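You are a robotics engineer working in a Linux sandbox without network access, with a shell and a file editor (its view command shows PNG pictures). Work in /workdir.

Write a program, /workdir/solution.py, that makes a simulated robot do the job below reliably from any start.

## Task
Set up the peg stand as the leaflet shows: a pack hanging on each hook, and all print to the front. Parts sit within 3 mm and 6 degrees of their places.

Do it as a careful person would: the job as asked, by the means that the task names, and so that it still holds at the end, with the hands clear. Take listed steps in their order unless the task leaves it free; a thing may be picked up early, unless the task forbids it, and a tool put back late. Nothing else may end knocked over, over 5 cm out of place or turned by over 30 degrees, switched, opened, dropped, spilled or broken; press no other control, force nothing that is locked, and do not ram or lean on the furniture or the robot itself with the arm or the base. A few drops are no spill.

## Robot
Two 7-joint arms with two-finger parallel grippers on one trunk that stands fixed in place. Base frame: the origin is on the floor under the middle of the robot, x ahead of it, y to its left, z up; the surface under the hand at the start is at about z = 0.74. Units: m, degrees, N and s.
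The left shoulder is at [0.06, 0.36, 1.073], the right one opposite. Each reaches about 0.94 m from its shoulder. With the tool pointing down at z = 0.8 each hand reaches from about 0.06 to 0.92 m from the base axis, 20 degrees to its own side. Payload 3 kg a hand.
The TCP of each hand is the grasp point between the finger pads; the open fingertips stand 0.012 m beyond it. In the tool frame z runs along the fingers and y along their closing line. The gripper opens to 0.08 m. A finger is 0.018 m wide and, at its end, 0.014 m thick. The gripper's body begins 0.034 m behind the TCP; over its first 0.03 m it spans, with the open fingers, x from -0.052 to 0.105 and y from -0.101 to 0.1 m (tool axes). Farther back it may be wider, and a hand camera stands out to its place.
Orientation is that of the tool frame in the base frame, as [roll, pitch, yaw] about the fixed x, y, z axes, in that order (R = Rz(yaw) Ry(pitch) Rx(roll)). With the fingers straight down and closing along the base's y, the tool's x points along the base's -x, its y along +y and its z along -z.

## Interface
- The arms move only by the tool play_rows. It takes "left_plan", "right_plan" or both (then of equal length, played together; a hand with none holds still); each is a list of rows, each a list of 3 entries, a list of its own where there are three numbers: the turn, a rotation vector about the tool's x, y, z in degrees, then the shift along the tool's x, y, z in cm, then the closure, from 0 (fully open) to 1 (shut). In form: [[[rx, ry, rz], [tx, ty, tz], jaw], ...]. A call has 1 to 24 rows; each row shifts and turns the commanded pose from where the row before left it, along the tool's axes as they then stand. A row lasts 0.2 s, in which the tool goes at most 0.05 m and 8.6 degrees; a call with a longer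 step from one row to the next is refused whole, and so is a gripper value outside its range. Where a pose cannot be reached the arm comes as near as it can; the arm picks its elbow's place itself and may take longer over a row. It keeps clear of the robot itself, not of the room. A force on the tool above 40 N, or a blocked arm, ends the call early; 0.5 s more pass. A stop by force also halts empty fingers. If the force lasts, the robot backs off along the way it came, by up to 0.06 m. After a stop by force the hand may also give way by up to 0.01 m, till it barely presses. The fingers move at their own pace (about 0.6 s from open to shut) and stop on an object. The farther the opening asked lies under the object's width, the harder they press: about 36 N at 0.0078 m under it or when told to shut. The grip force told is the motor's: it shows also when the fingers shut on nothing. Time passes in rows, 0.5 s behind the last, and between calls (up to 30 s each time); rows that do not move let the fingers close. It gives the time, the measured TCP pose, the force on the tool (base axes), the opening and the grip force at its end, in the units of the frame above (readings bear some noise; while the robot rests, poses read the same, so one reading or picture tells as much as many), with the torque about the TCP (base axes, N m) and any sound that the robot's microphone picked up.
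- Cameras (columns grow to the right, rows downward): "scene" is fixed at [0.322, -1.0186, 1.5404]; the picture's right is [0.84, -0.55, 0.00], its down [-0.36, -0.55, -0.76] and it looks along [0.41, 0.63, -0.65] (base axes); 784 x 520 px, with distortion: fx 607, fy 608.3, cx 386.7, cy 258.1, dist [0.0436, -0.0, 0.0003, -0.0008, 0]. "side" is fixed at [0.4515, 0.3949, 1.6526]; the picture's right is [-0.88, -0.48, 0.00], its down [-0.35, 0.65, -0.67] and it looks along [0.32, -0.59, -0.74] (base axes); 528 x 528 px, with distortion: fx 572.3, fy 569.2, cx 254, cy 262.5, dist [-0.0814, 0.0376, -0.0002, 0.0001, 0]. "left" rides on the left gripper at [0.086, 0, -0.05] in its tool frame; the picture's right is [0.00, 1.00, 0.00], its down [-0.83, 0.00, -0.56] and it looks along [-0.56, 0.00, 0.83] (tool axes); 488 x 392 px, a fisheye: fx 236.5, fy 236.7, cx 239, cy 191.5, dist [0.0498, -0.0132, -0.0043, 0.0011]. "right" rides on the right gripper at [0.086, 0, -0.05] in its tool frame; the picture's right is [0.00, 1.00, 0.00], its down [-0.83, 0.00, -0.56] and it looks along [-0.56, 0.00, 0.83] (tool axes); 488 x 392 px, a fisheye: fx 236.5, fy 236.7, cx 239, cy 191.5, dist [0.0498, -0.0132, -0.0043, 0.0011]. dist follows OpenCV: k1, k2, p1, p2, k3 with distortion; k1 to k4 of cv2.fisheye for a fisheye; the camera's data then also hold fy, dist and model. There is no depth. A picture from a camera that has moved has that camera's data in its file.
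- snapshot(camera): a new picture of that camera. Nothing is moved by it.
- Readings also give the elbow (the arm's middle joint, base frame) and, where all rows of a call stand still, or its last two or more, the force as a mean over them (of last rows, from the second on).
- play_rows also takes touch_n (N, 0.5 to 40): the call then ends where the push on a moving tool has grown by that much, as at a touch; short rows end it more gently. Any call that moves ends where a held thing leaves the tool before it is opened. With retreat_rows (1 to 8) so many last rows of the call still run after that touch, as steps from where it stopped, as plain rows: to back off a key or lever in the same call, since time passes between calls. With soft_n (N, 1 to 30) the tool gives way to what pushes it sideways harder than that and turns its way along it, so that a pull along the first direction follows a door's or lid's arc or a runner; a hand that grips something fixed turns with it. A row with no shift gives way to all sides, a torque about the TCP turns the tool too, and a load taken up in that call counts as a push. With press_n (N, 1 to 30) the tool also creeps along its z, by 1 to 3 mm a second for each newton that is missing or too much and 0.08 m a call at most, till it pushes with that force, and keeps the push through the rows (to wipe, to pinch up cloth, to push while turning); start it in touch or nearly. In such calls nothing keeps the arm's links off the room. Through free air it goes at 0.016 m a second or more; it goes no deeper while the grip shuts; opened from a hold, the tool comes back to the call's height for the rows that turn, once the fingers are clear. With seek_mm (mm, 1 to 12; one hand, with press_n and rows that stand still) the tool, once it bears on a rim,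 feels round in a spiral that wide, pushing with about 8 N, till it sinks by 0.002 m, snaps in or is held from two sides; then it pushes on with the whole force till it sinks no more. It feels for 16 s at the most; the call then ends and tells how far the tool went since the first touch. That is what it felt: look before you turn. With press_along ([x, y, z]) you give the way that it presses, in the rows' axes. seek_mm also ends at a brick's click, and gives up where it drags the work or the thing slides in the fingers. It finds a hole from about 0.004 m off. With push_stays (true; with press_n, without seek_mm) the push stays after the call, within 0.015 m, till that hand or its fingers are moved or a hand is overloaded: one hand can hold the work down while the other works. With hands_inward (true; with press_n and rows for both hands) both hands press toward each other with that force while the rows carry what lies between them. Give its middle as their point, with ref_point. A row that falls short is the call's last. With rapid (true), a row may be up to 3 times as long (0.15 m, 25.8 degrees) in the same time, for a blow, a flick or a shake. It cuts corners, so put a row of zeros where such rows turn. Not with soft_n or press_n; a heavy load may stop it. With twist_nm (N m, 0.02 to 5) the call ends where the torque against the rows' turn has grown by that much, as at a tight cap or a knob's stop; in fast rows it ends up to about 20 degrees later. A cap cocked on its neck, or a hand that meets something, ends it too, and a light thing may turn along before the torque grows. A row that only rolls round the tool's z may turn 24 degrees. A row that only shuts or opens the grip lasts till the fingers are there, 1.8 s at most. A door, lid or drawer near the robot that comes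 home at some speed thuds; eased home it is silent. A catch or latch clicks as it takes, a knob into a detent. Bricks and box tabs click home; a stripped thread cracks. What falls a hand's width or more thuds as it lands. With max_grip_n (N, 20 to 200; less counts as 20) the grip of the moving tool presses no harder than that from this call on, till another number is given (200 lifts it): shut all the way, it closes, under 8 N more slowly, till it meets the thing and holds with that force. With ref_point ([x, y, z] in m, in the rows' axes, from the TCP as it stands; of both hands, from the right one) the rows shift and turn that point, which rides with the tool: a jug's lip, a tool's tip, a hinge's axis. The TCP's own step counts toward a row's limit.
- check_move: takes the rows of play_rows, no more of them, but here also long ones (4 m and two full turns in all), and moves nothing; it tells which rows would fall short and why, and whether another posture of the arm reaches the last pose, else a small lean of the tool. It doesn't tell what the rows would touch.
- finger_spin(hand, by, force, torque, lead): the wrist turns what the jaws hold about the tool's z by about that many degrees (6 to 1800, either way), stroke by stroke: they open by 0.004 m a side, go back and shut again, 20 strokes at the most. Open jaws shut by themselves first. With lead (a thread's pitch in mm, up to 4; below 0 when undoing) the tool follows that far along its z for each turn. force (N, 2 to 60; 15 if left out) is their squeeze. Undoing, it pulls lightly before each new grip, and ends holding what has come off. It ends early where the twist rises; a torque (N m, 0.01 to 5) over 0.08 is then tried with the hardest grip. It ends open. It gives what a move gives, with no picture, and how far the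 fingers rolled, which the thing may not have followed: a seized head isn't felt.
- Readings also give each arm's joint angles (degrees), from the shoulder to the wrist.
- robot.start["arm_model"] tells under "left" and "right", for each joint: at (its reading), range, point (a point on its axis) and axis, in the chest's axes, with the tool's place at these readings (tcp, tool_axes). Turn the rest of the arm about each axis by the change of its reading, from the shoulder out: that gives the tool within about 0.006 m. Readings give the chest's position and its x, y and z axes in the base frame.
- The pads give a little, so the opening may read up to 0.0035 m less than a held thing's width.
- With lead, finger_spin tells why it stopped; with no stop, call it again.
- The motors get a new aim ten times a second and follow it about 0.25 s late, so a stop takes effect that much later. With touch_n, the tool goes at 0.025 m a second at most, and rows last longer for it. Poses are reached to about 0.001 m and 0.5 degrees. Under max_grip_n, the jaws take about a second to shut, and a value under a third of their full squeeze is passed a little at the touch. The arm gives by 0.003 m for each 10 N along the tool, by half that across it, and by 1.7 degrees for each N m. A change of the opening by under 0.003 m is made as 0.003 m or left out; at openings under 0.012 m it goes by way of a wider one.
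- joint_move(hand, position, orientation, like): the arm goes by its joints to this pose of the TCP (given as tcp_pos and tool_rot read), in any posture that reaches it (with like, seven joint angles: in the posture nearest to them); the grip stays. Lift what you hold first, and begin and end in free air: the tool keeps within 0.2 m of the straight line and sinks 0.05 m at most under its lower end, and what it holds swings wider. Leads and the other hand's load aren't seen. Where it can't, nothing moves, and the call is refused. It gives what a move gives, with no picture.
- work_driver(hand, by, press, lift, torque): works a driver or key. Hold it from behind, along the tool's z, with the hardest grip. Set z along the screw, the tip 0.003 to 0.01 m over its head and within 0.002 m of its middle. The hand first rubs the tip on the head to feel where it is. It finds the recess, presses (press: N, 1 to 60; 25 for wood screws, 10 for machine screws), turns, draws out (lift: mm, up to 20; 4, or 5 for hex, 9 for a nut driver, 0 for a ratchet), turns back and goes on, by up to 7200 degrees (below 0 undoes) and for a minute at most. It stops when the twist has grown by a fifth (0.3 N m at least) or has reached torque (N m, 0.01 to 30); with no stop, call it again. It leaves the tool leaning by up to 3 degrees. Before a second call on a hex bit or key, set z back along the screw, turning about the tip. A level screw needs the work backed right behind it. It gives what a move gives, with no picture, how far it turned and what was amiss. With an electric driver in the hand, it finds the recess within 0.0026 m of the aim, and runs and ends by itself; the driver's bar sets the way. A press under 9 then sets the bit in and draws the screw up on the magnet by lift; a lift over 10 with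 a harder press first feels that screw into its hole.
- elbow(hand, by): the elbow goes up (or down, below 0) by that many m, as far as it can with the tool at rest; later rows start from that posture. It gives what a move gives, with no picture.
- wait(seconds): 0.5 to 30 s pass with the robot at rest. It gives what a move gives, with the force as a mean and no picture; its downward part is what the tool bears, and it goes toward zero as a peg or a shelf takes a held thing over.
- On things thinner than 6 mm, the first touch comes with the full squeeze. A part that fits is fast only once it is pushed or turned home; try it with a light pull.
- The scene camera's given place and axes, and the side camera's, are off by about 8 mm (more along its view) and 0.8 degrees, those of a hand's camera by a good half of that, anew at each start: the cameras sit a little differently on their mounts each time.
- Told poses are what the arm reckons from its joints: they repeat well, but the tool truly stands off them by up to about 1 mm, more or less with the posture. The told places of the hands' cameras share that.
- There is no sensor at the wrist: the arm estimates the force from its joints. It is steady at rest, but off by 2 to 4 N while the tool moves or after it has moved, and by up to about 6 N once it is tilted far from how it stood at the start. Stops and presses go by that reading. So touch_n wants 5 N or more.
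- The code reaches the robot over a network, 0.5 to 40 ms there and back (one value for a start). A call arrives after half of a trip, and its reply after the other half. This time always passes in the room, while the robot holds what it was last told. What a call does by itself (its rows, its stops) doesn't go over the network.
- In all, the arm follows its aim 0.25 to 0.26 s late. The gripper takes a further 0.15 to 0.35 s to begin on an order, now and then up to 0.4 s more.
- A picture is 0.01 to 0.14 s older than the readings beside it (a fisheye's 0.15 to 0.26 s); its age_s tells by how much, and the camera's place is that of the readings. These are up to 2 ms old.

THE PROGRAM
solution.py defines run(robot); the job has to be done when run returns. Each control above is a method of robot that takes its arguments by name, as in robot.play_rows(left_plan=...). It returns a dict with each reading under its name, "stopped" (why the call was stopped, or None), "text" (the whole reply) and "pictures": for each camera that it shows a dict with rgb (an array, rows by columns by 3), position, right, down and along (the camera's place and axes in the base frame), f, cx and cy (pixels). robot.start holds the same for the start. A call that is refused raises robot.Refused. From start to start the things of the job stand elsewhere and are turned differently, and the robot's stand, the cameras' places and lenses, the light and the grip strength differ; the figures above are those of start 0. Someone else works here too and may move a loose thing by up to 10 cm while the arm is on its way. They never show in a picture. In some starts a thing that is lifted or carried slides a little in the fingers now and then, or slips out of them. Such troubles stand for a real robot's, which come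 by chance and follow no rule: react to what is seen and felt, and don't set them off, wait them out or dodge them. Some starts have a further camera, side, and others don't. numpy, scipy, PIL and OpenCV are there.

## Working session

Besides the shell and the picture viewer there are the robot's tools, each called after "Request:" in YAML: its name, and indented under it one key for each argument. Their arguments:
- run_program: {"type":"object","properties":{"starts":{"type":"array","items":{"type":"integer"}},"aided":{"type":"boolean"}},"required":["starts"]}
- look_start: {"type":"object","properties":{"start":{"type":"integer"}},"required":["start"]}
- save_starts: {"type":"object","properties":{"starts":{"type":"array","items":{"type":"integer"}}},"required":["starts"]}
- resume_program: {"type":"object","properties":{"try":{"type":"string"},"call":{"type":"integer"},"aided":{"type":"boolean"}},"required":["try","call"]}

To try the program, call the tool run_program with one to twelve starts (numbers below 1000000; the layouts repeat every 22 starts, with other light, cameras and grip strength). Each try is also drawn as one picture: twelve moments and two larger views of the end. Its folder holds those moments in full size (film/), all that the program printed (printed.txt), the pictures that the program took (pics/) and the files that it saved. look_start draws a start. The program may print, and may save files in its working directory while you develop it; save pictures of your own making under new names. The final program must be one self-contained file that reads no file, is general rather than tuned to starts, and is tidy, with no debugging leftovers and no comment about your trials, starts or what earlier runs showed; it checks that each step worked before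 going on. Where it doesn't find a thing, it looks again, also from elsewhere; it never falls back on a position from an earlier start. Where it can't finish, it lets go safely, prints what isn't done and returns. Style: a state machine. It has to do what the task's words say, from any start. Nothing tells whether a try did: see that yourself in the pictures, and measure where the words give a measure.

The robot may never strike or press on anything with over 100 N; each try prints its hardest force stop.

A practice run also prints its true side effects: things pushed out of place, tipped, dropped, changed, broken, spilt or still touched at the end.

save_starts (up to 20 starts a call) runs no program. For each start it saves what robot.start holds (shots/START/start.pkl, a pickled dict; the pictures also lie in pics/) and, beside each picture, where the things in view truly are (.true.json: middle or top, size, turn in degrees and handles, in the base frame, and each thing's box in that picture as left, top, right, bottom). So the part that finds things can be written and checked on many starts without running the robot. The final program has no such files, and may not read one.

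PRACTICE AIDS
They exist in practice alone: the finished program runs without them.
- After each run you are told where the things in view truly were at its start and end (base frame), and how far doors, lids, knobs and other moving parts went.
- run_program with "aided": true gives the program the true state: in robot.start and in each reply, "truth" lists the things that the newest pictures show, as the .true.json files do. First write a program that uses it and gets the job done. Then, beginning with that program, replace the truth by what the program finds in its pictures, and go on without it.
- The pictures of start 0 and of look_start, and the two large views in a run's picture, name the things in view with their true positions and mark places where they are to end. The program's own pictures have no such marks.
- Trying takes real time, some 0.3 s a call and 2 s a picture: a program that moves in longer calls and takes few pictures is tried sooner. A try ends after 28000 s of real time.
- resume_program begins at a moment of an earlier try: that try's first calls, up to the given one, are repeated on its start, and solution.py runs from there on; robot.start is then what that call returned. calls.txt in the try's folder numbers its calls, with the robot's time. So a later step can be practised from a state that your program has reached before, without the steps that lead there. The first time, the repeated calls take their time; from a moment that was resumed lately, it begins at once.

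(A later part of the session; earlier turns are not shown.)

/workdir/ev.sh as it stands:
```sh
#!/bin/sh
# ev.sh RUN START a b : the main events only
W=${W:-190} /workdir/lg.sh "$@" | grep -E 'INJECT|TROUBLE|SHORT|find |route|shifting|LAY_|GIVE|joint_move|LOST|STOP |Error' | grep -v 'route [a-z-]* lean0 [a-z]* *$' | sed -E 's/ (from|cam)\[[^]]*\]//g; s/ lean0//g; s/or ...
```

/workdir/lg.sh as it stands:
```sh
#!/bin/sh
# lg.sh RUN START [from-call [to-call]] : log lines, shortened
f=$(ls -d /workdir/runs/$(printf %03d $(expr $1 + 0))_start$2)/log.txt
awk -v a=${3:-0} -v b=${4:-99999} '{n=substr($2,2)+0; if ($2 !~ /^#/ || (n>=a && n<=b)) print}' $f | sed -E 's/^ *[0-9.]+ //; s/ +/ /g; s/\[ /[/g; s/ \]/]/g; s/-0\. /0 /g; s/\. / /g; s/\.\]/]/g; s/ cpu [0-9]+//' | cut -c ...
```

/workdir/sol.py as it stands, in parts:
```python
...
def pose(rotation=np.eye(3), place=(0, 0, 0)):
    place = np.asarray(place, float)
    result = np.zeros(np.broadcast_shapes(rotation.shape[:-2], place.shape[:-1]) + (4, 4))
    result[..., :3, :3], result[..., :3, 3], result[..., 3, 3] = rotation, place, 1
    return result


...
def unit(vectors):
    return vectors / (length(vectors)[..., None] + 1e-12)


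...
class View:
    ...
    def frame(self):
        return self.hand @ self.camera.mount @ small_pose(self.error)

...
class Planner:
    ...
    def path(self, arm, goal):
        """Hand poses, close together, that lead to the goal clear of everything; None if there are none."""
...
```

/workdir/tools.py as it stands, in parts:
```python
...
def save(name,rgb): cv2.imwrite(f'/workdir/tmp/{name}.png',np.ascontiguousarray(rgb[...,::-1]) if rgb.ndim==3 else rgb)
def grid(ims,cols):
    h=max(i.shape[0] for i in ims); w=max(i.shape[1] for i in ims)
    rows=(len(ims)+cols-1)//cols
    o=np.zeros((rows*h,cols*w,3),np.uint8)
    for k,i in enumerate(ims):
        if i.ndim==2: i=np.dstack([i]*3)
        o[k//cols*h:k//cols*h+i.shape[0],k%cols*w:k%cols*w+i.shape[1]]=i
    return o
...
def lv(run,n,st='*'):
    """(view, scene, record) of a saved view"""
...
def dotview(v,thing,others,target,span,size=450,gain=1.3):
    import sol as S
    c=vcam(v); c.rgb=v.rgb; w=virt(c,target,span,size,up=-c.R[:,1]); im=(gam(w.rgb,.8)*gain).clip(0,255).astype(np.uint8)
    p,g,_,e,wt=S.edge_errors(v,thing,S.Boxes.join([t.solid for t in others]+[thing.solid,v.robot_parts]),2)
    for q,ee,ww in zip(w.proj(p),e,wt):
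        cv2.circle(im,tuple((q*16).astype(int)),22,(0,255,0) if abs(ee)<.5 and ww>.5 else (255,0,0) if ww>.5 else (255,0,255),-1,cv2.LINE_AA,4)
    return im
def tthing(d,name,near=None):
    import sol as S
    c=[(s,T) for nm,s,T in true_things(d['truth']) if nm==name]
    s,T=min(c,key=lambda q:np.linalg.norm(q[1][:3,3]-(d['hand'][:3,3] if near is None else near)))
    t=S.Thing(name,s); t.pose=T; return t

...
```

Request:
run_program:
  starts: [34,35,36,37,38,39,40,41]
  aided: true

```text
start 34: the program ran to its end; ended at 1247 s after 793 calls; force stops 0; side effects: none; picture: runs/021_start34/film.png
truly, at the start (base frame, m): display hook middle [0.73, 0.115, 0.785], turned -90.0 degrees; pack of hair pins middle [0.791, -0.532, 0.793], turned 144.0 degrees; display hook middle [0.73, 0.05, 0.785], turned -90.0 degrees; pack of hair ties middle [0.608, -0.57, 0.793], turned 163.0 degrees; display hook middle [0.73, -0.015, 0.785], turned -90.0 degrees; pack of hair clips middle [0.667, -0.464, 0.793], turned 28.0 degrees; header board middle [0.895, 0.08, 0.781], turned -90.0 degrees; peg stand frame middle [0.81, -0.25, 0.848], turned -90.0 degrees
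truly, at the end (base frame, m): display hook middle [0.82, -0.165, 0.899], turned -90.0 degrees; pack of hair pins middle [0.816, -0.165, 0.839], turned -90.0 degrees; display hook middle [0.82, -0.25, 0.899], turned -90.0 degrees; pack of hair ties middle [0.814, -0.25, 0.839], turned -90.0 degrees; display hook middle [0.82, -0.335, 0.899], turned -90.0 degrees; pack of hair clips middle [0.814, -0.335, 0.839], turned -90.0 degrees; header board middle [0.849, -0.25, 0.975], turned -90.0 degrees
PUT: the red pack slipped out of the fingers
PUT: the blue pack slipped out of the fingers
LAY_ASIDE: the blue pack slipped out of the fingers
HAND_OVER: the header has slid in the fingers
PUT: the header slipped out of the fingers
PICK: the fingers met something on the way to the header
PICK: the header has moved
LAY_ASIDE: the header slipped out of the fingers
The stand is set up.

start 35: the program ran to its end; ended at 1199 s after 725 calls; force stops 0; side effects: none; picture: runs/021_start35/film.png
truly, at the start (base frame, m): display hook middle [0.68, 0.165, 0.785], turned -90.0 degrees; pack of hair pins middle [0.811, -0.478, 0.793], turned 90.0 degrees; display hook middle [0.68, 0.1, 0.785], turned -90.0 degrees; pack of hair ties middle [0.62, -0.14, 0.793], turned 62.0 degrees; display hook middle [0.68, 0.035, 0.785], turned -90.0 degrees; pack of hair clips middle [0.652, -0.55, 0.793], turned 1.0 degrees; header board middle [0.845, 0.13, 0.781], turned -90.0 degrees; peg stand frame middle [0.76, -0.2, 0.848], turned -90.0 degrees
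truly, at the end (base frame, m): display hook middle [0.77, -0.115, 0.899], turned -90.0 degrees; pack of hair pins middle [0.765, -0.116, 0.839], turned -90.0 degrees; display hook middle [0.77, -0.2, 0.899], turned -90.0 degrees; pack of hair ties middle [0.765, -0.2, 0.839], turned -90.0 degrees; display hook middle [0.77, -0.285, 0.899], turned -90.0 degrees; pack of hair clips middle [0.762, -0.284, 0.839], turned -96.0 degrees; header board middle [0.676, -0.201, 0.753], turned -78.0 degrees
PUT: the red pack slipped out of the fingers
PUT: the blue pack slipped out of the fingers
PICK: the blue pack is not where it was
PUT: the right arm can't get to where it is needed
PUT: the header slipped out of the fingers
PLAN: there is no way to put the header in its place
PLAN: there is no way to put the header in its place
Not in place: header

start 36: the program ran to its end; ended at 888 s after 595 calls; force stops 0; side effects: none; picture: runs/021_start36/film.png
truly, at the start (base frame, m): display hook middle [0.68, 0.115, 0.785], turned -90.0 degrees; pack of hair pins middle [0.68, -0.64, 0.793], turned 78.0 degrees; display hook middle [0.68, 0.05, 0.785], turned -90.0 degrees; pack of hair ties middle [0.705, -0.564, 0.793], turned 48.0 degrees; display hook middle [0.68, -0.015, 0.785], turned -90.0 degrees; pack of hair clips middle [0.813, -0.632, 0.793], turned -79.0 degrees; header board middle [0.845, 0.08, 0.781], turned -90.0 degrees; peg stand frame middle [0.76, -0.25, 0.848], turned -90.0 degrees
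truly, at the end (base frame, m): display hook middle [0.77, -0.166, 0.899], turned -90.0 degrees; pack of hair pins middle [0.765, -0.165, 0.839], turned -90.0 degrees; display hook middle [0.77, -0.25, 0.899], turned -90.0 degrees; pack of hair ties middle [0.766, -0.25, 0.839], turned -90.0 degrees; display hook middle [0.77, -0.335, 0.899], turned -90.0 degrees; pack of hair clips middle [0.767, -0.334, 0.839], turned -90.0 degrees; header board middle [0.801, -0.25, 0.975], turned -90.0 degrees
PUT: the red pack slipped out of the fingers
PUT: the blue pack slipped out of the fingers
PUT: the header slipped out of the fingers
PICK: the fingers didn't get hold of the header
HAND_OVER: the right arm can't get to where it is needed
HAND_OVER: the left arm can't get to where it is needed
The stand is set up.

start 37: the program ran to its end; ended at 1148 s after 695 calls; force stops 0; side effects: ps pack blue on the floor; picture: runs/021_start37/film.png
truly, at the start (base frame, m): display hook middle [0.68, 0.065, 0.785], turned -90.0 degrees; pack of hair pins middle [0.725, -0.533, 0.793], turned -33.0 degrees; display hook middle [0.68, 0.0, 0.785], turned -90.0 degrees; pack of hair ties middle [0.563, -0.444, 0.793], turned -107.0 degrees; display hook middle [0.68, -0.065, 0.785], turned -90.0 degrees; pack of hair clips middle [0.602, -0.538, 0.793], turned -74.0 degrees; header board middle [0.845, 0.03, 0.781], turned -90.0 degrees; peg stand frame middle [0.76, -0.3, 0.848], turned -90.0 degrees
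truly, at the end (base frame, m): display hook middle [0.77, -0.215, 0.899], turned -90.0 degrees; pack of hair pins middle [0.765, -0.215, 0.839], turned -90.0 degrees; display hook middle [0.77, -0.3, 0.9], turned -90.0 degrees; pack of hair ties middle [0.498, -0.483, 0.01], turned -117.0 degrees; display hook middle [0.77, -0.385, 0.9], turned -89.0 degrees; pack of hair clips middle [0.602, -0.538, 0.793], turned -74.0 degrees; header board middle [0.845, 0.03, 0.781], turned -90.0 degrees
PUT: the hook slipped out of the fingers
PICK: the fingers didn't get hold of the hook
PUT: the red pack slipped out of the fingers
PICK: the red pack has moved
PICK: the red pack has moved
LAY_ASIDE: the red pack slipped out of the fingers
PUT: the right arm can't get to where it is needed
PUT: the red pack came down on something
PUT: the red pack slipped out of the fingers
Not in place: blue pack, yellow pack, header

start 38: the program ran to its end; ended at 1051 s after 663 calls; force stops 0; side effects: none; picture: runs/021_start38/film.png
truly, at the start (base frame, m): display hook middle [0.68, 0.215, 0.785], turned -90.0 degrees; pack of hair pins middle [0.726, -0.608, 0.793], turned -96.0 degrees; display hook middle [0.68, 0.15, 0.785], turned -90.0 degrees; pack of hair ties middle [0.711, -0.36, 0.793], turned 169.0 degrees; display hook middle [0.68, 0.085, 0.785], turned -90.0 degrees; pack of hair clips middle [0.657, -0.617, 0.793], turned 57.0 degrees; header board middle [0.845, 0.18, 0.781], turned -90.0 degrees; peg stand frame middle [0.76, -0.15, 0.848], turned -90.0 degrees
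truly, at the end (base frame, m): display hook middle [0.77, -0.065, 0.899], turned -90.0 degrees; pack of hair pins middle [0.765, -0.065, 0.839], turned -89.0 degrees; display hook middle [0.77, -0.15, 0.899], turned -90.0 degrees; pack of hair ties middle [0.765, -0.15, 0.839], turned -90.0 degrees; display hook middle [0.77, -0.235, 0.899], turned -90.0 degrees; pack of hair clips middle [0.765, -0.234, 0.839], turned -91.0 degrees; header board middle [0.8, -0.15, 0.975], turned -90.0 degrees
PUT: the red pack slipped out of the fingers
PUT: the blue pack slipped out of the fingers
PUT: the header slipped out of the fingers
HAND_OVER: the right arm can't get to where it is needed
HAND_OVER: the left arm can't get to where it is needed
The stand is set up.

start 39: the program ran to its end; ended at 2168 s after 1375 calls; force stops 0; side effects: none; picture: runs/021_start39/film.png
truly, at the start (base frame, m): display hook middle [0.73, 0.165, 0.785], turned -90.0 degrees; pack of hair pins middle [0.632, -0.421, 0.793], turned -75.0 degrees; display hook middle [0.73, 0.1, 0.785], turned -90.0 degrees; pack of hair ties middle [0.684, -0.517, 0.793], turned 31.0 degrees; display hook middle [0.73, 0.035, 0.785], turned -90.0 degrees; pack of hair clips middle [0.709, -0.43, 0.793], turned -101.0 degrees; header board middle [0.895, 0.13, 0.781], turned -90.0 degrees; peg stand frame middle [0.81, -0.2, 0.848], turned -90.0 degrees
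truly, at the end (base frame, m): display hook middle [0.82, -0.115, 0.899], turned -90.0 degrees; pack of hair pins middle [0.815, -0.115, 0.839], turned -90.0 degrees; display hook middle [0.82, -0.199, 0.899], turned -90.0 degrees; pack of hair ties middle [0.817, -0.2, 0.839], turned -90.0 degrees; display hook middle [0.82, -0.285, 0.899], turned -90.0 degrees; pack of hair clips middle [0.815, -0.285, 0.839], turned -90.0 degrees; header board middle [0.727, -0.152, 0.752], turned -90.0 degrees
PUT: the hook doesn't go down on its seat
HAND_OVER: the fingers didn't get hold of the hook
HAND_OVER: the fingers didn't get hold of the hook
PUT: the hook slipped out of the fingers
PUT: the red pack slipped out of the fingers
PUT: the red pack slipped out of the fingers
PUT: the red pack slipped out of the fingers
PUT: the blue pack slipped out of the fingers
PUT: the blue pack slipped out of the fingers
PUT: the blue pack slipped out of the fingers
PUT: the blue pack slipped out of the fingers
PUT: the blue pack slipped out of the fingers
PUT: the header slipped out of the fingers
PLAN: there is no way to put the header in its place
PICK: the fingers didn't get hold of the header
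PLAN: there is no way to put the header in its place
PICK: the fingers didn't get hold of the header
Not in place: header

start 40: the program ran to its end; ended at 620 s after 369 calls; force stops 0; side effects: ps hook0 on the floor; picture: runs/021_start40/film.png
truly, at the start (base frame, m): display hook middle [0.68, 0.165, 0.785], turned -90.0 degrees; pack of hair pins middle [0.692, -0.505, 0.793], turned 26.0 degrees; display hook middle [0.68, 0.1, 0.785], turned -90.0 degrees; pack of hair ties middle [0.747, -0.435, 0.793], turned 84.0 degrees; display hook middle [0.68, 0.035, 0.785], turned -90.0 degrees; pack of hair clips middle [0.581, -0.336, 0.793], turned -166.0 degrees; header board middle [0.845, 0.13, 0.781], turned -90.0 degrees; peg stand frame middle [0.76, -0.2, 0.848], turned -90.0 degrees
truly, at the end (base frame, m): display hook middle [0.234, 0.134, 0.01], turned -92.0 degrees; pack of hair pins middle [0.692, -0.505, 0.793], turned 26.0 degrees; display hook middle [0.77, -0.2, 0.9], turned -90.0 degrees; pack of hair ties middle [0.747, -0.435, 0.793], turned 84.0 degrees; display hook middle [0.77, -0.284, 0.9], turned -90.0 degrees; pack of hair clips middle [0.581, -0.336, 0.793], turned -166.0 degrees; header board middle [0.845, 0.13, 0.781], turned -90.0 degrees
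PUT: the hook slipped out of the fingers
PUT: the hook slipped out of the fingers
Not in place: hook, red pack, blue pack, yellow pack, header

start 41: the program ran to its end; ended at 2001 s after 1169 calls; force stops 0; side effects: none; picture: runs/021_start41/film.png
truly, at the start (base frame, m): display hook middle [0.68, 0.115, 0.785], turned -90.0 degrees; pack of hair pins middle [0.737, -0.477, 0.793], turned -23.0 degrees; display hook middle [0.68, 0.05, 0.785], turned -90.0 degrees; pack of hair ties middle [0.604, -0.609, 0.793], turned 167.0 degrees; display hook middle [0.68, -0.015, 0.785], turned -90.0 degrees; pack of hair clips middle [0.675, -0.543, 0.793], turned -53.0 degrees; header board middle [0.845, 0.08, 0.781], turned -90.0 degrees; peg stand frame middle [0.76, -0.25, 0.848], turned -90.0 degrees
truly, at the end (base frame, m): display hook middle [0.77, -0.165, 0.899], turned -90.0 degrees; pack of hair pins middle [0.765, -0.165, 0.839], turned -90.0 degrees; display hook middle [0.77, -0.25, 0.899], turned -90.0 degrees; pack of hair ties middle [0.767, -0.25, 0.839], turned -90.0 degrees; display hook middle [0.77, -0.335, 0.899], turned -90.0 degrees; pack of hair clips middle [0.767, -0.335, 0.839], turned -90.0 degrees; header board middle [0.8, -0.25, 0.975], turned -90.0 degrees
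PUT: the red pack slipped out of the fingers
PUT: the blue pack slipped out of the fingers
PICK: the blue pack is not where it was
PICK: the right arm can't get to where it is needed
PUT: the header slipped out of the fingers
PLAN: there is no way to put the header in its place
HAND_OVER: the right arm can't get to where it is needed
HAND_OVER: the left arm can't get to where it is needed
The stand is set up.
```

```bash
cd /workdir && W=210 ./ev.sh 21 37 30 | cut -c1-200 | head -60
```

```text
#77 route o R x[0 2 21] | bar R 
#124 route o R x[0 2 21] | bar R 
#141 STOP R  6 (right hand): the held thing L the tool F [-1.2, -1.4, 1.7] ['heard: thud']
#142 LOST hook (0.704 0.034 0.952)[-0.7 -0.2 0.8]
#142 TROUBLE the hook slipped out of the fingers
#152 find hook [40, 41, 42] [0.88, 0.83, 0.82] DIM (0.604 0.119 0.747)[-86.9 90 123.4] ERR [10.5 -25.6 27.7] yaw 97.4 tilt 90.0/90
#158 find hook [40, 41, 42, 43, 44] [1.63, 0.78, 0.75] (0.608 0.119 0.750)[90.2 0.4 -60] ERR [-0.7 -0.5 0.6] yaw -86.0 tilt 90.2/90
#158 route o R x[0 13 -1] | table (0.618 0.225 0.749)[90 0 -90] R x[0 9 21] | rack R x[0 7 20] | ba
#175 route table (0.618 0.225 0.749)[90 0 -90] R x[0 9 21] | rack R x[0 7 20] | bar R 
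#190 route o R x[0 9 21] | rack R x[0 7 20] | bar R 
#207 route rack R x[0 7 20] | bar R 
#236 route o R x[0 7 20] | bar R 
#252 TROUBLE the fingers didn't get hold of the hook
#261 route o R x[0 -7 20] | bar R 
#313 route o R y[-5 0 82] | prong R 
#329 INJECT red pack way [-117 -116 54]
#331 STOP R F [-1.0, -0.5, -0.1] ['heard: thud']
#333 LOST red pack (0.683 -0.418 0.794)[-5.6 17.6 158.3]
#333 TROUBLE the red pack slipped out of the fingers
#342 LOST blue pack (0.563 -0.444 0.740)[-0.1 -0.1 -17.6]
#342 find red pack [88, 89, 90] [1.11, 1.1, 0.95] DIM (0.569 -0.465 0.749)[22.5 89.9 49.6] ERR [3.2 2 -0.5] yaw -153.4 tilt 89.9/90
#342 find blue pack [88, 89, 90] [] None 
#349 find red pack [88, 89, 90, 91, 92] [1.16, 1.0, 0.98] DIM (0.566 -0.463 0.750)[177.1 89.9 -159.8] ERR [1.7 0.6 0.1] yaw -2.8 tilt 90.1/90
#359 find blue pack [93, 94, 95] [] None 
#368 find blue pack [96, 97, 98] [] None 
#368 route o R y[-10 0 44] | table (0.625 -0.695 0.740)[0 0 60] R y[-5 0 82] | prong R 
#373 TROUBLE the red pack has moved
#382 find blue pack [100, 101] [] None 
#382 route o R y[-10 0 77] | table (0.673 0.230 0.749)[-180 90 0] R y[-9 0 78] | table (0.625 -0.695 0.740)[0 0 60] R y[-5 0 8
#386 TROUBLE the red pack has moved
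#392 find blue pack [103, 104] [] None 
#392 route o R y[-9 0 13] | table (0.667 -0.670 0.749)[150 90 0] R y[-7 0 81] | prong R 
#407 route NONE
#407 LAY_ASIDE ('red pack', 0)
#409 STOP R  5 (right hand): the held thing L the tool F [-2.5, -1.4, 0.1] []
#410 LOST red pack (0.528 -0.508 0.974)[-180 89.8 -156.5]
#410 TROUBLE the red pack slipped out of the fingers
#421 find red pack [108, 109, 110] [1.91, 1.91, 1.2] (0.632 -0.471 0.750)[-112.2 -89.7 -88.7] ERR [-0.9 -0.2 0.1] yaw 112.3 tilt 90.1/90
#421 find blue pack [108, 109, 110] [] None 
#421 route o lean9 R y[10 0 77] | table (0.625 -0.695 0.740)[0 0 -120] R y[-5 0 82] | prong R 
#437 route table (0.673 0.230 0.749)[0 -90 0] R y[9 0 78] | table (0.625 -0.695 0.740)[0 0 -120] R y[-5 0 82] | prong R 
#437 TROUBLE the R arm can't get to where it is needed
#443 route table (0.649 0.272 0.749)[60 -90 0] R y[10 0 62] | table (0.625 -0.695 0.740)[0 0 -120] R y[-5 0 82] | prong R 
#460 route o R y[10 0 62] | table (0.600 0.130 0.740)[0 0 150] R y[-5 0 82] | prong R 
#477 route table (0.600 0.130 0.740)[0 0 150] R y[-5 0 82] | prong R 
#485 TROUBLE the red pack came down on something
#490 route table (0.600 0.130 0.740)[0 0 -60] R y[-5 0 82] | prong R 
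#493 STOP R  6 (right hand): the held thing L the tool F [0.1, -0.4, 0.0] []
#494 LOST red pack (0.616 0.125 0.782)[9.1 -15.9 -41.3]
#494 TROUBLE the red pack slipped out of the fingers
#496 joint_move R [-21 -30 0 144 0 66 -22] -> [-22.1, -29.8, 0.7, 143.6, 0.4, 66.2, -22.1] None
#505 find red pack [127, 128, 129] [1.87, 1.87, 1.87] (0.614 0.144 0.750)[-14.5 -89.9 -33.4] ERR [0.4 -0.5 0.4] yaw 14.6 tilt 89.9/90
#505 find blue pack [127, 128, 129] [0.85, 0.77, 0.73] DIM (0.676 -0.202 0.809)[114.3 -15.8 117.1] ERR [218.3 307.7 778.6] yaw 144.1 tilt 113.4/90
#514 find blue pack [127, 128, 129, 130, 131] [] None 
#514 route o R y[8 0 65] | table (0.600 0.130 0.740)[0 0 -60] R y[-5 0 82] | prong R 
#530 route table (0.600 0.130 0.740)[0 0 -60] R y[-5 0 82] | prong R 
#546 route o R y[-5 0 82] | prong R 
#619 find blue pack [152, 153, 154, 155, 156, 157, 158, 159] [0.42] None 
#645 find blue pack [160, 161, 162, 163, 164, 165, 166, 167] [0.55, 0.48, 0.43] None 
#659 SHORT R (0.760 -0.730 1.120)[180 0 -105] [-32.8 7.1 -7.2 1.3 0.4 -15.8] q [-35 58 24 24 -19 101 -84] other (0.420 0.329 1.099)[180 0.1 179.9]
```

```bash
cd /workdir && W=210 ./ev.sh 21 40 30 | cut -c1-200 | head -30
```

```text
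#73 route o R x[0 -6 21] | bar R 
#91 STOP R  4 (right hand): the held thing L the tool F [-0.5, 0.2, -1.6] []
#92 LOST hook (0.710 0.100 0.939)[-0.8 -0.1 0.9]
#92 TROUBLE the hook slipped out of the fingers
#103 find hook [25, 26, 27] [0.78, 0.74, 0.74] None 
#112 find hook [28, 29, 30] [1.57, 1.56, 1.56] (0.614 0.070 0.750)[90 0.1 101.8] ERR [-0.1 0.4 0.1] yaw -87.2 tilt 90.0/90
#112 route o R x[0 13 -11] | HO (0.615 0.104 0.944)[45 0 180] L y[4 0 23] | rack R x[0 -2 21] cam[0 -9 5
#128 route HO (0.615 0.104 0.944)[45 0 180] L y[4 0 23] | rack R x[0 -2 21] | bar R 
#150 route rack R x[0 -2 21] | bar R 
#152 joint_move R [-21 -30 0 144 0 66 -21] -> [-20.3, -29.9, -0.7, 144.0, -0.4, 65.5, -20.9] None
#181 route o R x[0 -2 21] | bar R 
#228 route o R x[0 -5 21] | bar R 
#246 STOP R  7 (right hand): the held thing L the tool F [-1.7, 1.6, -0.7] ['heard: thud']
#247 STOP R F [-3.1, 0.9, -1.5] ['heard: thud']
#247 LOST hook (0.696 0.096 0.952)[-0.5 -0.1 -0.8]
#247 TROUBLE the hook slipped out of the fingers
#257 find hook [65, 66, 67] [0.79, 0.77, 0.77] None 
#266 find hook [68, 69, 70] [0.71, 0.64, 0.64] None 
#292 find hook [71, 72, 73, 74, 75, 76, 77, 78] [0.4, 0.4, 0.35] None 
#318 find hook [79, 80, 81, 82, 83, 84, 85, 86] [] None 
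#332 SHORT R (0.760 -0.730 1.120)[180 0 -105] [-31.7 6.8 -8.2 0.2 0.8 -13.8] q [-31 56 10 26 -9 99 -88] other (0.420 0.331 1.099)[-179.9 0 -180]
#341 SHORT L (0.700 -0.130 1.100)[180 0 -160] [-30.1 22.6 -1.3 0.3 -0.1 -0.2] q [42 56 -14 28 11 96 55] other (0.420 -0.498 1.099)[-179.9 0 179.9]
#341 find hook [87, 88, 89, 90, 91, 92] [0.64, 0.59, 0.58] None 
#368 find hook [93, 94, 95, 96, 97, 98, 99, 100] [] None 
#368 GIVE_UP ('hook', 0)
```

```bash
cd /workdir && W=230 ./ev.sh 21 39 30 | grep -v 'TROUBLE the.*slipped' | cut -c1-165 | head -100
```

```text
#78 route o R x[0 -6 21] | bar R 
#125 route o R y[-3 0 23] | bar R 
#222 route o R x[0 -14 20] | rack R y[-3 0 23] | bar R 
#237 route rack R y[-3 0 23] | bar R 
#271 route o R y[-3 0 23] | bar R 
#347 TROUBLE the hook doesn't go down on its seat
#353 route HO (0.654 -0.006 1.035)[90 90 0] L y[-5 0 -21] | HO (0.654 -0.006 1.035)[90 90 0] R y[-3 0 23] | bar R 
#377 route HO (0.654 -0.006 1.035)[90 90 0] R y[-3 0 23] | bar R 
#400 TROUBLE the fingers didn't get hold of the hook
#407 route HO (0.674 0.093 0.935)[90 90 0] R y[-3 0 23] | bar R 
#429 TROUBLE the fingers didn't get hold of the hook
#431 LAY_ASIDE ('hook', 0)
#436 LOST hook (0.677 0.094 0.778)[42.4 88.6 -47.5]
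#446 find hook [119, 120, 121] [1.4, 1.4, 1.37] (0.679 0.103 0.748)[43.6 89.9 -49.3] ERR [0.3 -0.5 1.6] yaw 43.7 tilt 89.9/90
#446 route NONE
#446 shifting ('right', '(0.677 0.126 0.778)[180 -45 -30]', 'w 2', 'z[-30 -3 -23]')
#464 LAY_ASIDE ('hook', 0)
#468 LOST hook (0.651 -0.260 0.747)[-154.3 89.8 68.2]
#477 find hook [125, 126, 127] [1.53, 1.52, 1.5] (0.652 -0.260 0.747)[-68.3 89.9 154.3] ERR [0.9 0.4 0.2] yaw -68.7 tilt 89.9/90
#477 route o R y[-8 0 13] | rack R x[0 -5 21] | bar R 
#493 route HO (0.674 0.098 0.932)[180 45 90] L y[-5 0 -21] | HO (0.654 -0.006 1.035)[90 90 0] R y[-3 0 23] | bar R 
#516 route HO (0.654 -0.006 1.035)[90 90 0] R y[-3 0 23] | bar R 
#518 joint_move R [-21 -30 0 144 0 66 -21] -> [-20.9, -30.3, -0.2, 144.3, -0.4, 65.6, -20.5] None
#540 route rack R x[0 -5 21] | bar R 
#542 STOP R  10 (right hand): the held thing L the tool F [-1.3, 0.8, -0.6] ['heard: thud']
#543 LOST hook (0.706 0.054 0.922)[23.9 38.4 -35.7]
#553 find hook [141, 142, 143] [1.46, 1.44, 0.9] (0.646 -0.083 0.750)[89.9 0.1 106.1] ERR [-0.3 0.7 0.6] yaw -85.9 tilt 89.9/90
#553 route o R x[0 13 -11] | HO (0.650 0.004 1.044)[45 0 180] L y[-7 0 22] | rack R x[0 -5 21] | bar righ
#570 route HO (0.650 0.004 1.044)[45 0 180] L y[-7 0 22] | rack R x[0 -5 21] | bar R 
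#592 route rack R x[0 -5 21] | bar R 
#595 joint_move R [-21 -30 0 144 0 66 -21] -> [-20.5, -29.9, -0.6, 144.0, -0.5, 65.8, -20.9] None
#665 route o R x[0 -5 21] | bar R 
#731 route o R y[-5 0 82] | prong R 
#749 INJECT red pack way [-148 -60 47]
#753 LOST red pack (0.701 -0.257 0.787)[2.2 0.6 8.1]
#763 find red pack [196, 197, 198] [1.83, 1.83, 1.83] (0.667 -0.246 0.749)[62.2 -89.8 -117.8] ERR [0.8 1.1 -0.3] yaw -61.8 tilt 89.9/90
#763 route o R y[8 0 80] | table (0.655 -0.255 0.740)[0 0 -90] R y[-5 0 82] | prong R 
#779 route table (0.655 -0.280 0.740)[0 0 -90] R y[-5 0 82] | prong R 
#780 STOP R  7 (right hand): the held thing L the tool F [-1.7, 0.1, -2.6] ['heard: thud']
#781 LOST red pack (0.650 -0.276 0.833)[-28.5 -72.8 -41.9]
#790 find red pack [202, 203, 204] [1.88, 1.88, 1.88] (0.655 -0.269 0.750)[120.7 -89.8 167.1] ERR [1 1.1 -0.1] yaw -120.9 tilt 90.1/90
#790 route o R y[8 0 80] | table (0.655 -0.255 0.740)[0 0 -90] R y[-5 0 82] | prong R 
#806 route table (0.655 -0.280 0.740)[0 0 -90] R y[-5 0 82] | prong R 
#821 route o R y[-5 0 82] | prong R 
#838 STOP R  10 (right hand): the held thing L the tool F [0.8, 0.5, -2.5] []
#839 LOST red pack (0.731 -0.165 0.793)[1.3 2.8 -28.9]
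#849 find red pack [215, 216, 217] [1.61, 1.6, 1.6] (0.707 -0.197 0.740)[0 -0.1 -44.5] ERR [0 0.8 0.1] yaw -0.5 tilt 0.1/0
#849 route o R y[-5 0 82] | prong R 
#889 route o R y[-5 0 82] | prong R 
#908 STOP R  10 (right hand): the held thing L the tool F [-0.7, -1.2, -1.9] ['heard: thud']
#909 LOST blue pack (0.690 -0.533 0.902)[-3.7 3.7 141.1]
#918 find blue pack [232, 233, 234] [1.57, 1.04] (0.718 -0.516 0.762)[90 0 137] ERR [1.1 0.1 -0.4] yaw 0.0 tilt 90.0/90
#918 route o R x[0 16 15] | table (0.704 -0.537 0.762)[90 0 -30] R x[0 16 65] | table (0.680 -0.580 0.740)[0 0 150] R y[-5 0 82] cam[1
#934 route table (0.704 -0.537 0.762)[90 0 -30] R x[0 16 65] | table (0.680 -0.580 0.740)[0 0 150] R y[-5 0 82] | prong R 
#944 route o R x[0 16 65] | table (0.680 -0.580 0.740)[0 0 150] R y[-5 0 82] | prong R 
#959 route table (0.680 -0.580 0.740)[0 0 150] R y[-5 0 82] | prong R 
#960 STOP R  6 (right hand): the held thing L the tool F [-0.5, 1.1, -4.2] []
#961 LOST blue pack (0.725 -0.560 0.811)[89 22.4 -64.8]
#971 find blue pack [243, 244, 245] [1.73, 1.73, 1.28] (0.705 -0.546 0.763)[90.1 -0.1 -49.9] ERR [0.2 1.1 -0.1] yaw 0.1 tilt 90.1/90
#971 route o R x[0 16 65] | table (0.680 -0.580 0.740)[0 0 150] R y[-5 0 82] | prong R 
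#986 route table (0.680 -0.580 0.740)[0 0 150] R y[-5 0 82] | prong R 
#1001 route o R y[-5 0 82] | prong R 
#1020 STOP R  15 (right hand): the held thing L the tool F [1.1, 0.0, -2.5] ['heard: thud']
#1021 LOST blue pack (0.647 -0.229 0.934)[4.2 3.6 -28.2]
#1030 find blue pack [256, 257, 258] [1.64, 1.63, 1.63] (0.672 -0.183 0.752)[31.6 -80.8 -173.9] ERR [0.9 1 1] yaw -30.9 tilt 82.2/82
#1030 route o lean9 R y[10 0 44] | table (0.680 -0.580 0.740)[0 0 -120] R y[-5 0 82] | prong R 
#1046 route NONE
#1046 LAY_ASIDE ('blue pack', 1)
#1052 LOST blue pack (0.718 -0.551 0.753)[54.1 -76 -16.8]
#1062 find blue pack [262, 263, 264] [1.91, 1.91, 1.91] (0.718 -0.551 0.750)[-142.6 -89.8 -179.5] ERR [1.1 0.5 -0] yaw 142.5 tilt 90.1/90
#1062 route o R y[8 0 80] | table (0.680 -0.580 0.740)[0 0 -120] R y[-5 0 82] | prong R 
#1078 route table (0.680 -0.580 0.740)[0 0 -120] R y[-5 0 82] | prong R 
#1079 STOP R  24 (right hand): the held thing L the tool F [2.0, 0.6, -4.2] []
#1080 LOST blue pack (0.672 -0.576 0.779)[-7.2 -0.4 -128.3]
#1090 find blue pack [268, 269, 270] [1.71, 1.7, 1.7] (0.659 -0.548 0.740)[0.1 -0.1 -148.9] ERR [0.4 1 0.1] yaw 0.1 tilt 0.1/0
#1090 route o R y[-5 0 82] | prong R 
#1106 INJECT blue pack x [-89 -2 64]
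#1110 LOST blue pack (0.761 -0.202 0.803)[0.2 -1.2 -0]
#1120 find blue pack [274, 275, 276] [1.88, 1.87, 1.54] (0.765 -0.200 0.762)[-19.5 89.8 -8.5] ERR [1 1.2 -1.2] yaw -19.5 tilt 89.8/90
#1120 route NONE
#1120 shifting ('right', '(0.764 -0.201 0.775)[-180 26 -165]', 'w 46', 'y[-13 0 -1]')
#1137 LAY_ASIDE ('blue pack', 1)
#1142 LOST blue pack (0.652 -0.621 0.749)[-84.3 89.7 -28.2]
#1152 find blue pack [280, 281, 282] [1.9, 1.9, 1.48] (0.651 -0.622 0.749)[-4.1 89.9 50.8] ERR [0.1 0.1 -0.1] yaw -4.2 tilt 89.9/90
#1152 route o R y[-9 0 78] | table (0.680 -0.580 0.740)[0 0 60] R y[-5 0 82] | prong R 
#1167 route table (0.680 -0.580 0.740)[0 0 60] R y[-5 0 82] | prong R 
#1182 route o R y[-5 0 82] | prong R 
#1226 route o R y[-5 0 82] | prong R 
#1266 route o lean13 L x[0 126 64] | HO (0.675 0.030 0.825)[0 0 0] R x[0 0 68] | posts R 
#1284 route HO (0.675 0.030 0.825)[0 0 0] R x[0 0 68] | posts R 
#1308 STOP R  10 (right hand): the held thing L the tool F [-0.1, 1.5, -4.7] []
#1309 LOST header (0.710 -0.200 0.980)[-0.3 -1 -0.3]
#1318 find header [320, 321, 322] [1.79, 1.69, 1.69] (0.700 -0.203 0.744)[0 72 -0] ERR [1.4 0.3 2.2] yaw -0.0 tilt 72.0/71
#1318 route NONE
#1318 shifting None
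#1318 TROUBLE there is no way to put the header in its place
#1324 route NONE
#1324 shifting ('right', '(0.757 -0.318 0.769)[180 34 150]', 'w 53', 'y[-7 -116 64]')
#1339 TROUBLE the fingers didn't get hold of the header
#1346 route NONE
```

```bash
cd /workdir && for d in runs/016_* runs/017_* runs/018_* runs/021_*; do printf "%s picks %s slips: " $(basename $d) $(grep -c "jaws .*max_grip" $d/log.txt); grep -A3 'STOP.*held thing' $d/log.txt | grep -o 'LOST [a-z]*\( pack\)\? ([^)]*)' | sed 's/LOST //; s/ pack//' | awk '{printf "%s(%.2f %.2f %.2f) ", $1, substr($2,2), $3, substr($4,1,6)}'; echo; done | cut -c1-260
```

```text
016_start0 picks 3 slips: hook(0.73 -0.18 0.95) 
016_start1 picks 9 slips: 
016_start2 picks 9 slips: 
016_start3 picks 6 slips: hook(0.73 -0.23 0.95) hook(0.80 -0.25 0.93) 
017_start11 picks 9 slips: 
017_start12 picks 11 slips: 
017_start13 picks 11 slips: 
017_start14 picks 9 slips: 
017_start15 picks 8 slips: hook(0.71 -0.00 0.81) 
017_start17 picks 12 slips: blue(0.65 -0.32 0.96) blue(0.66 -0.59 1.00) 
017_start4 picks 10 slips: 
017_start5 picks 3 slips: hook(0.80 -0.16 0.94) 
017_start6 picks 10 slips: 
017_start7 picks 11 slips: hook(0.80 -0.25 0.95) header(0.62 -0.25 1.00) 
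017_start8 picks 11 slips: hook(0.71 0.15 0.93) 
017_start9 picks 9 slips: 
018_start16 picks 9 slips: 
018_start18 picks 29 slips: hook(0.76 0.32 0.79) hook(0.77 0.32 0.77) 
018_start19 picks 35 slips: 
018_start20 picks 22 slips: 
021_start34 picks 21 slips: red(0.73 -0.49 0.91) blue(0.65 -0.08 0.92) header(0.75 -0.32 0.97) 
021_start35 picks 18 slips: 
021_start36 picks 16 slips: 
021_start37 picks 13 slips: hook(0.70 0.03 0.95) red(0.53 -0.51 0.97) red(0.62 0.13 0.78) 
021_start38 picks 18 slips: 
021_start39 picks 37 slips: hook(0.71 0.05 0.92) red(0.65 -0.28 0.83) red(0.73 -0.17 0.79) blue(0.69 -0.53 0.90) blue(0.73 -0.56 0.81) blue(0.65 -0.23 0.93) blue(0.67 -0.58 0.78) header(0.71 -0.20 0.98) 
021_start40 picks 6 slips: hook(0.71 0.10 0.94) hook(0.70 0.10 0.95) 
021_start41 picks 30 slips: 
```

```bash
cd /workdir && ./lg.sh 21 39 286 347 | cut -c1-150 | grep -v 'measure frame' | head -50
```

```text
#287 jaws right 0 {'max_grip_n': 200} -> 0.0189 F [-1.1 -0.2 -2.5]
#288 PLAN ('hook', 0)
#288 route bar lean0 right 
#288 PUT ('hook', 0)
#295 follow hook [82, 83] True [0.87, 0.84] moved [0 0.1 -1.7 0 -1.1 -0.1] ERR [0.7 0.9 -1.5] yaw -0.3 tilt 1.3/1
#299 follow hook [84, 85] True [0.93, 0.98] moved [-0.2 0 0.3 0 0 -0] ERR [0.4 0.8 -1.3] yaw -0.3 tilt 1.3/1
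#299 measure hook [84, 85] met 0.69 moved [0 0 -0.4 0.1 0 -0.1] ERR [0.4 0.8 -1.7] yaw -0.4 tilt 1.4/1
#305 follow hook [86, 87] True [0.97, 1.0] moved [-0.1 0 0.2 -0.1 -0.2 0.1] ERR [-0.2 0.8 -2.1] yaw 0.2 tilt 0.1/1
#305 measure hook [86, 87] met 0.67 moved [0 0 -0.3 0 0 -0.1] ERR [-0.2 0.8 -2.4] yaw 0.1 tilt 0.1/1
#312 follow hook [88, 89] True [1.05] moved [0 -0.5 4.5 -0.5 0.7 0.3] ERR [0.4 0.2 2.3] yaw 0.4 tilt 1.0/2
#315 feel right True left [0.1 -0.7 5.5 -0.1 0.3 -0.1] F [-2.3 0.9 -1.9]
#319 follow hook [90, 91] True [0.95, 0.93] moved [0.3 -0.1 3.9 0.1 0.4 -0.2] ERR [0.7 0 6.2] yaw 0.8 tilt 0.7/1
#322 feel right True left [0 1.6 9.5 0.1 -0.4 -0.1] F [0 1.9 -2]
#326 follow hook [92, 93] True [0.96, 0.97] moved [0.2 0 1.4 0 0.1 -0.1] ERR [0.9 -0.2 8.1] yaw -0.1 tilt 0.4/1
#329 feel right True left [0.2 -0.9 10.7 -0.1 -0.1 -0.1] F [-0.1 -0.4 -0.5]
#333 follow hook [94, 95] True [0.87, 0.77] moved [-0.1 -0.1 4.8 0.3 3.4 -0.1] ERR [0.5 0 14.6] yaw -0.3 tilt 3.3/1
#336 feel right True left [0.1 0.7 22.6 0.1 0.6 0.1] F [-1.3 -0.2 -2.7]
#340 follow hook [96, 97] True [0.89, 0.91] moved [0.1 0 -0.9 -0.1 1.4 -0] ERR [0.5 -0.3 13.2] yaw 0.0 tilt 2.2/1
#343 feel right True left [0 -1.4 21.6 0 -0.3 -0] F [-2.8 0 -1.2]
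#347 follow hook [98, 99] True [0.72, 0.58] moved [0.5 0.7 0.2 -0.2 -2.4 0.1] ERR [1.8 0.8 10.9] yaw 0.2 tilt 2.5/0
#347 TROUBLE the hook doesn't go down on its seat
#347 RECOVER ('hook', 0)
```

```bash
cd /workdir && cat > tmp/v.py <<'EOF'
import sys; sys.path.insert(0,'/workdir')
from tools import *
import sol as S
ims=[]
for n in (86,88,90,94,87,89,91,95):
    v,sc,d=lv(21,n,39)
    h=[t for t,hd in zip(sc.things,d['held']) if hd][0]
    t=tthing(d,'hook',h.middle)
    print(n,d['side'],np.linalg.norm(v.frame[:3,3]-h.middle).round(2),S.unit(v.frame[:3,3]-h.middle).round(2))
    ims.append(dotview(v,t,[sc.frame],t.pose[:3,3],.09,300,1.2))
save('a',grid(ims,4))
EOF
python3 tmp/v.py
```

```text
86 right 0.13 [ 0.15 -0.    0.99]
88 right 0.13 [ 0.15 -0.    0.99]
90 right 0.12 [ 0.15 -0.01  0.99]
94 right 0.12 [ 0.14 -0.01  0.99]
87 left 0.37 [-0.17  0.87  0.47]
89 left 0.38 [-0.17  0.84  0.52]
91 left 0.38 [-0.17  0.84  0.51]
95 left 0.38 [-0.17  0.85  0.5 ]
```

View /workdir/tmp/a.png

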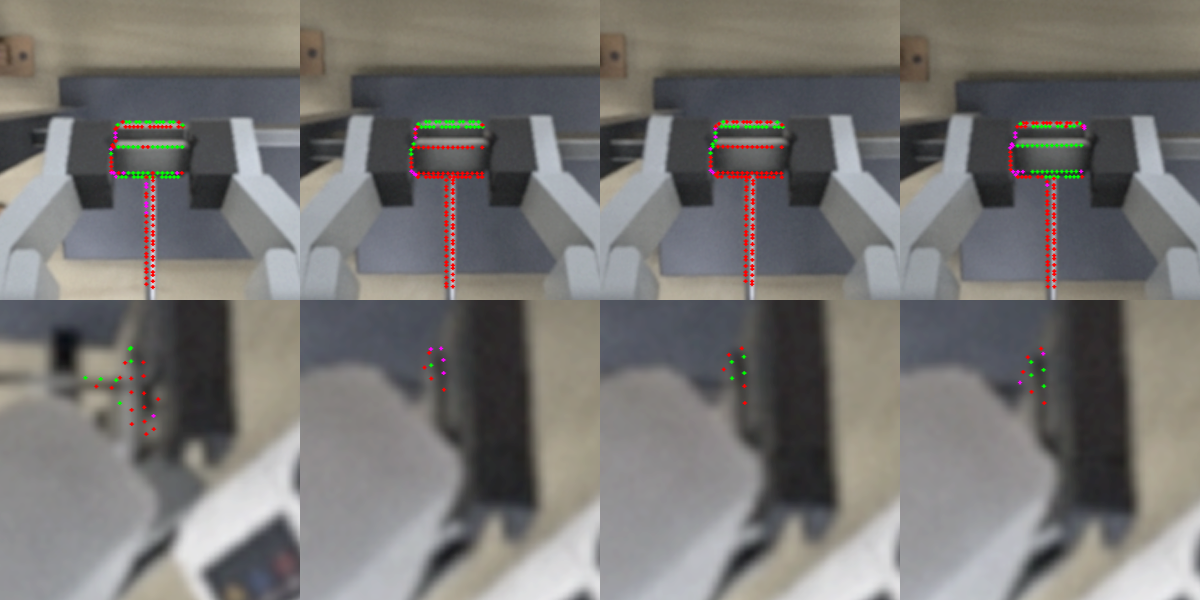

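```bash
cd /workdir && ls *.py | tr '\n' ' '; echo; du -sh runs; df -h /workdir | tail -1; grep -n "def nudged" -A8 src/a_geometry.py
```

```text
ed.py geo.py sol.py solution.py t_drop.py t_fall.py t_fall2.py t_fall3.py t_find.py t_hookfit.py t_ik.py t_plan.py t_shapefit.py t_survey.py tools.py v1.py 
4.8G	runs
/dev/vda        252G  6.3G   75G   8% /
70:def nudged(frame, step, pivot):
71-    """The pose shifted by step[:3] and turned by step[3:] about a point, in base axes."""
72-    rotation = turn(step[..., 3:])
73-    arm = (rotation @ (frame[..., :3, 3] - pivot)[..., None])[..., 0]
74-    return pose(rotation @ frame[..., :3, :3], pivot + arm + step[..., :3])
75-
76-
77-def length(vectors):
78-    return np.linalg.norm(vectors, axis=-1)
```

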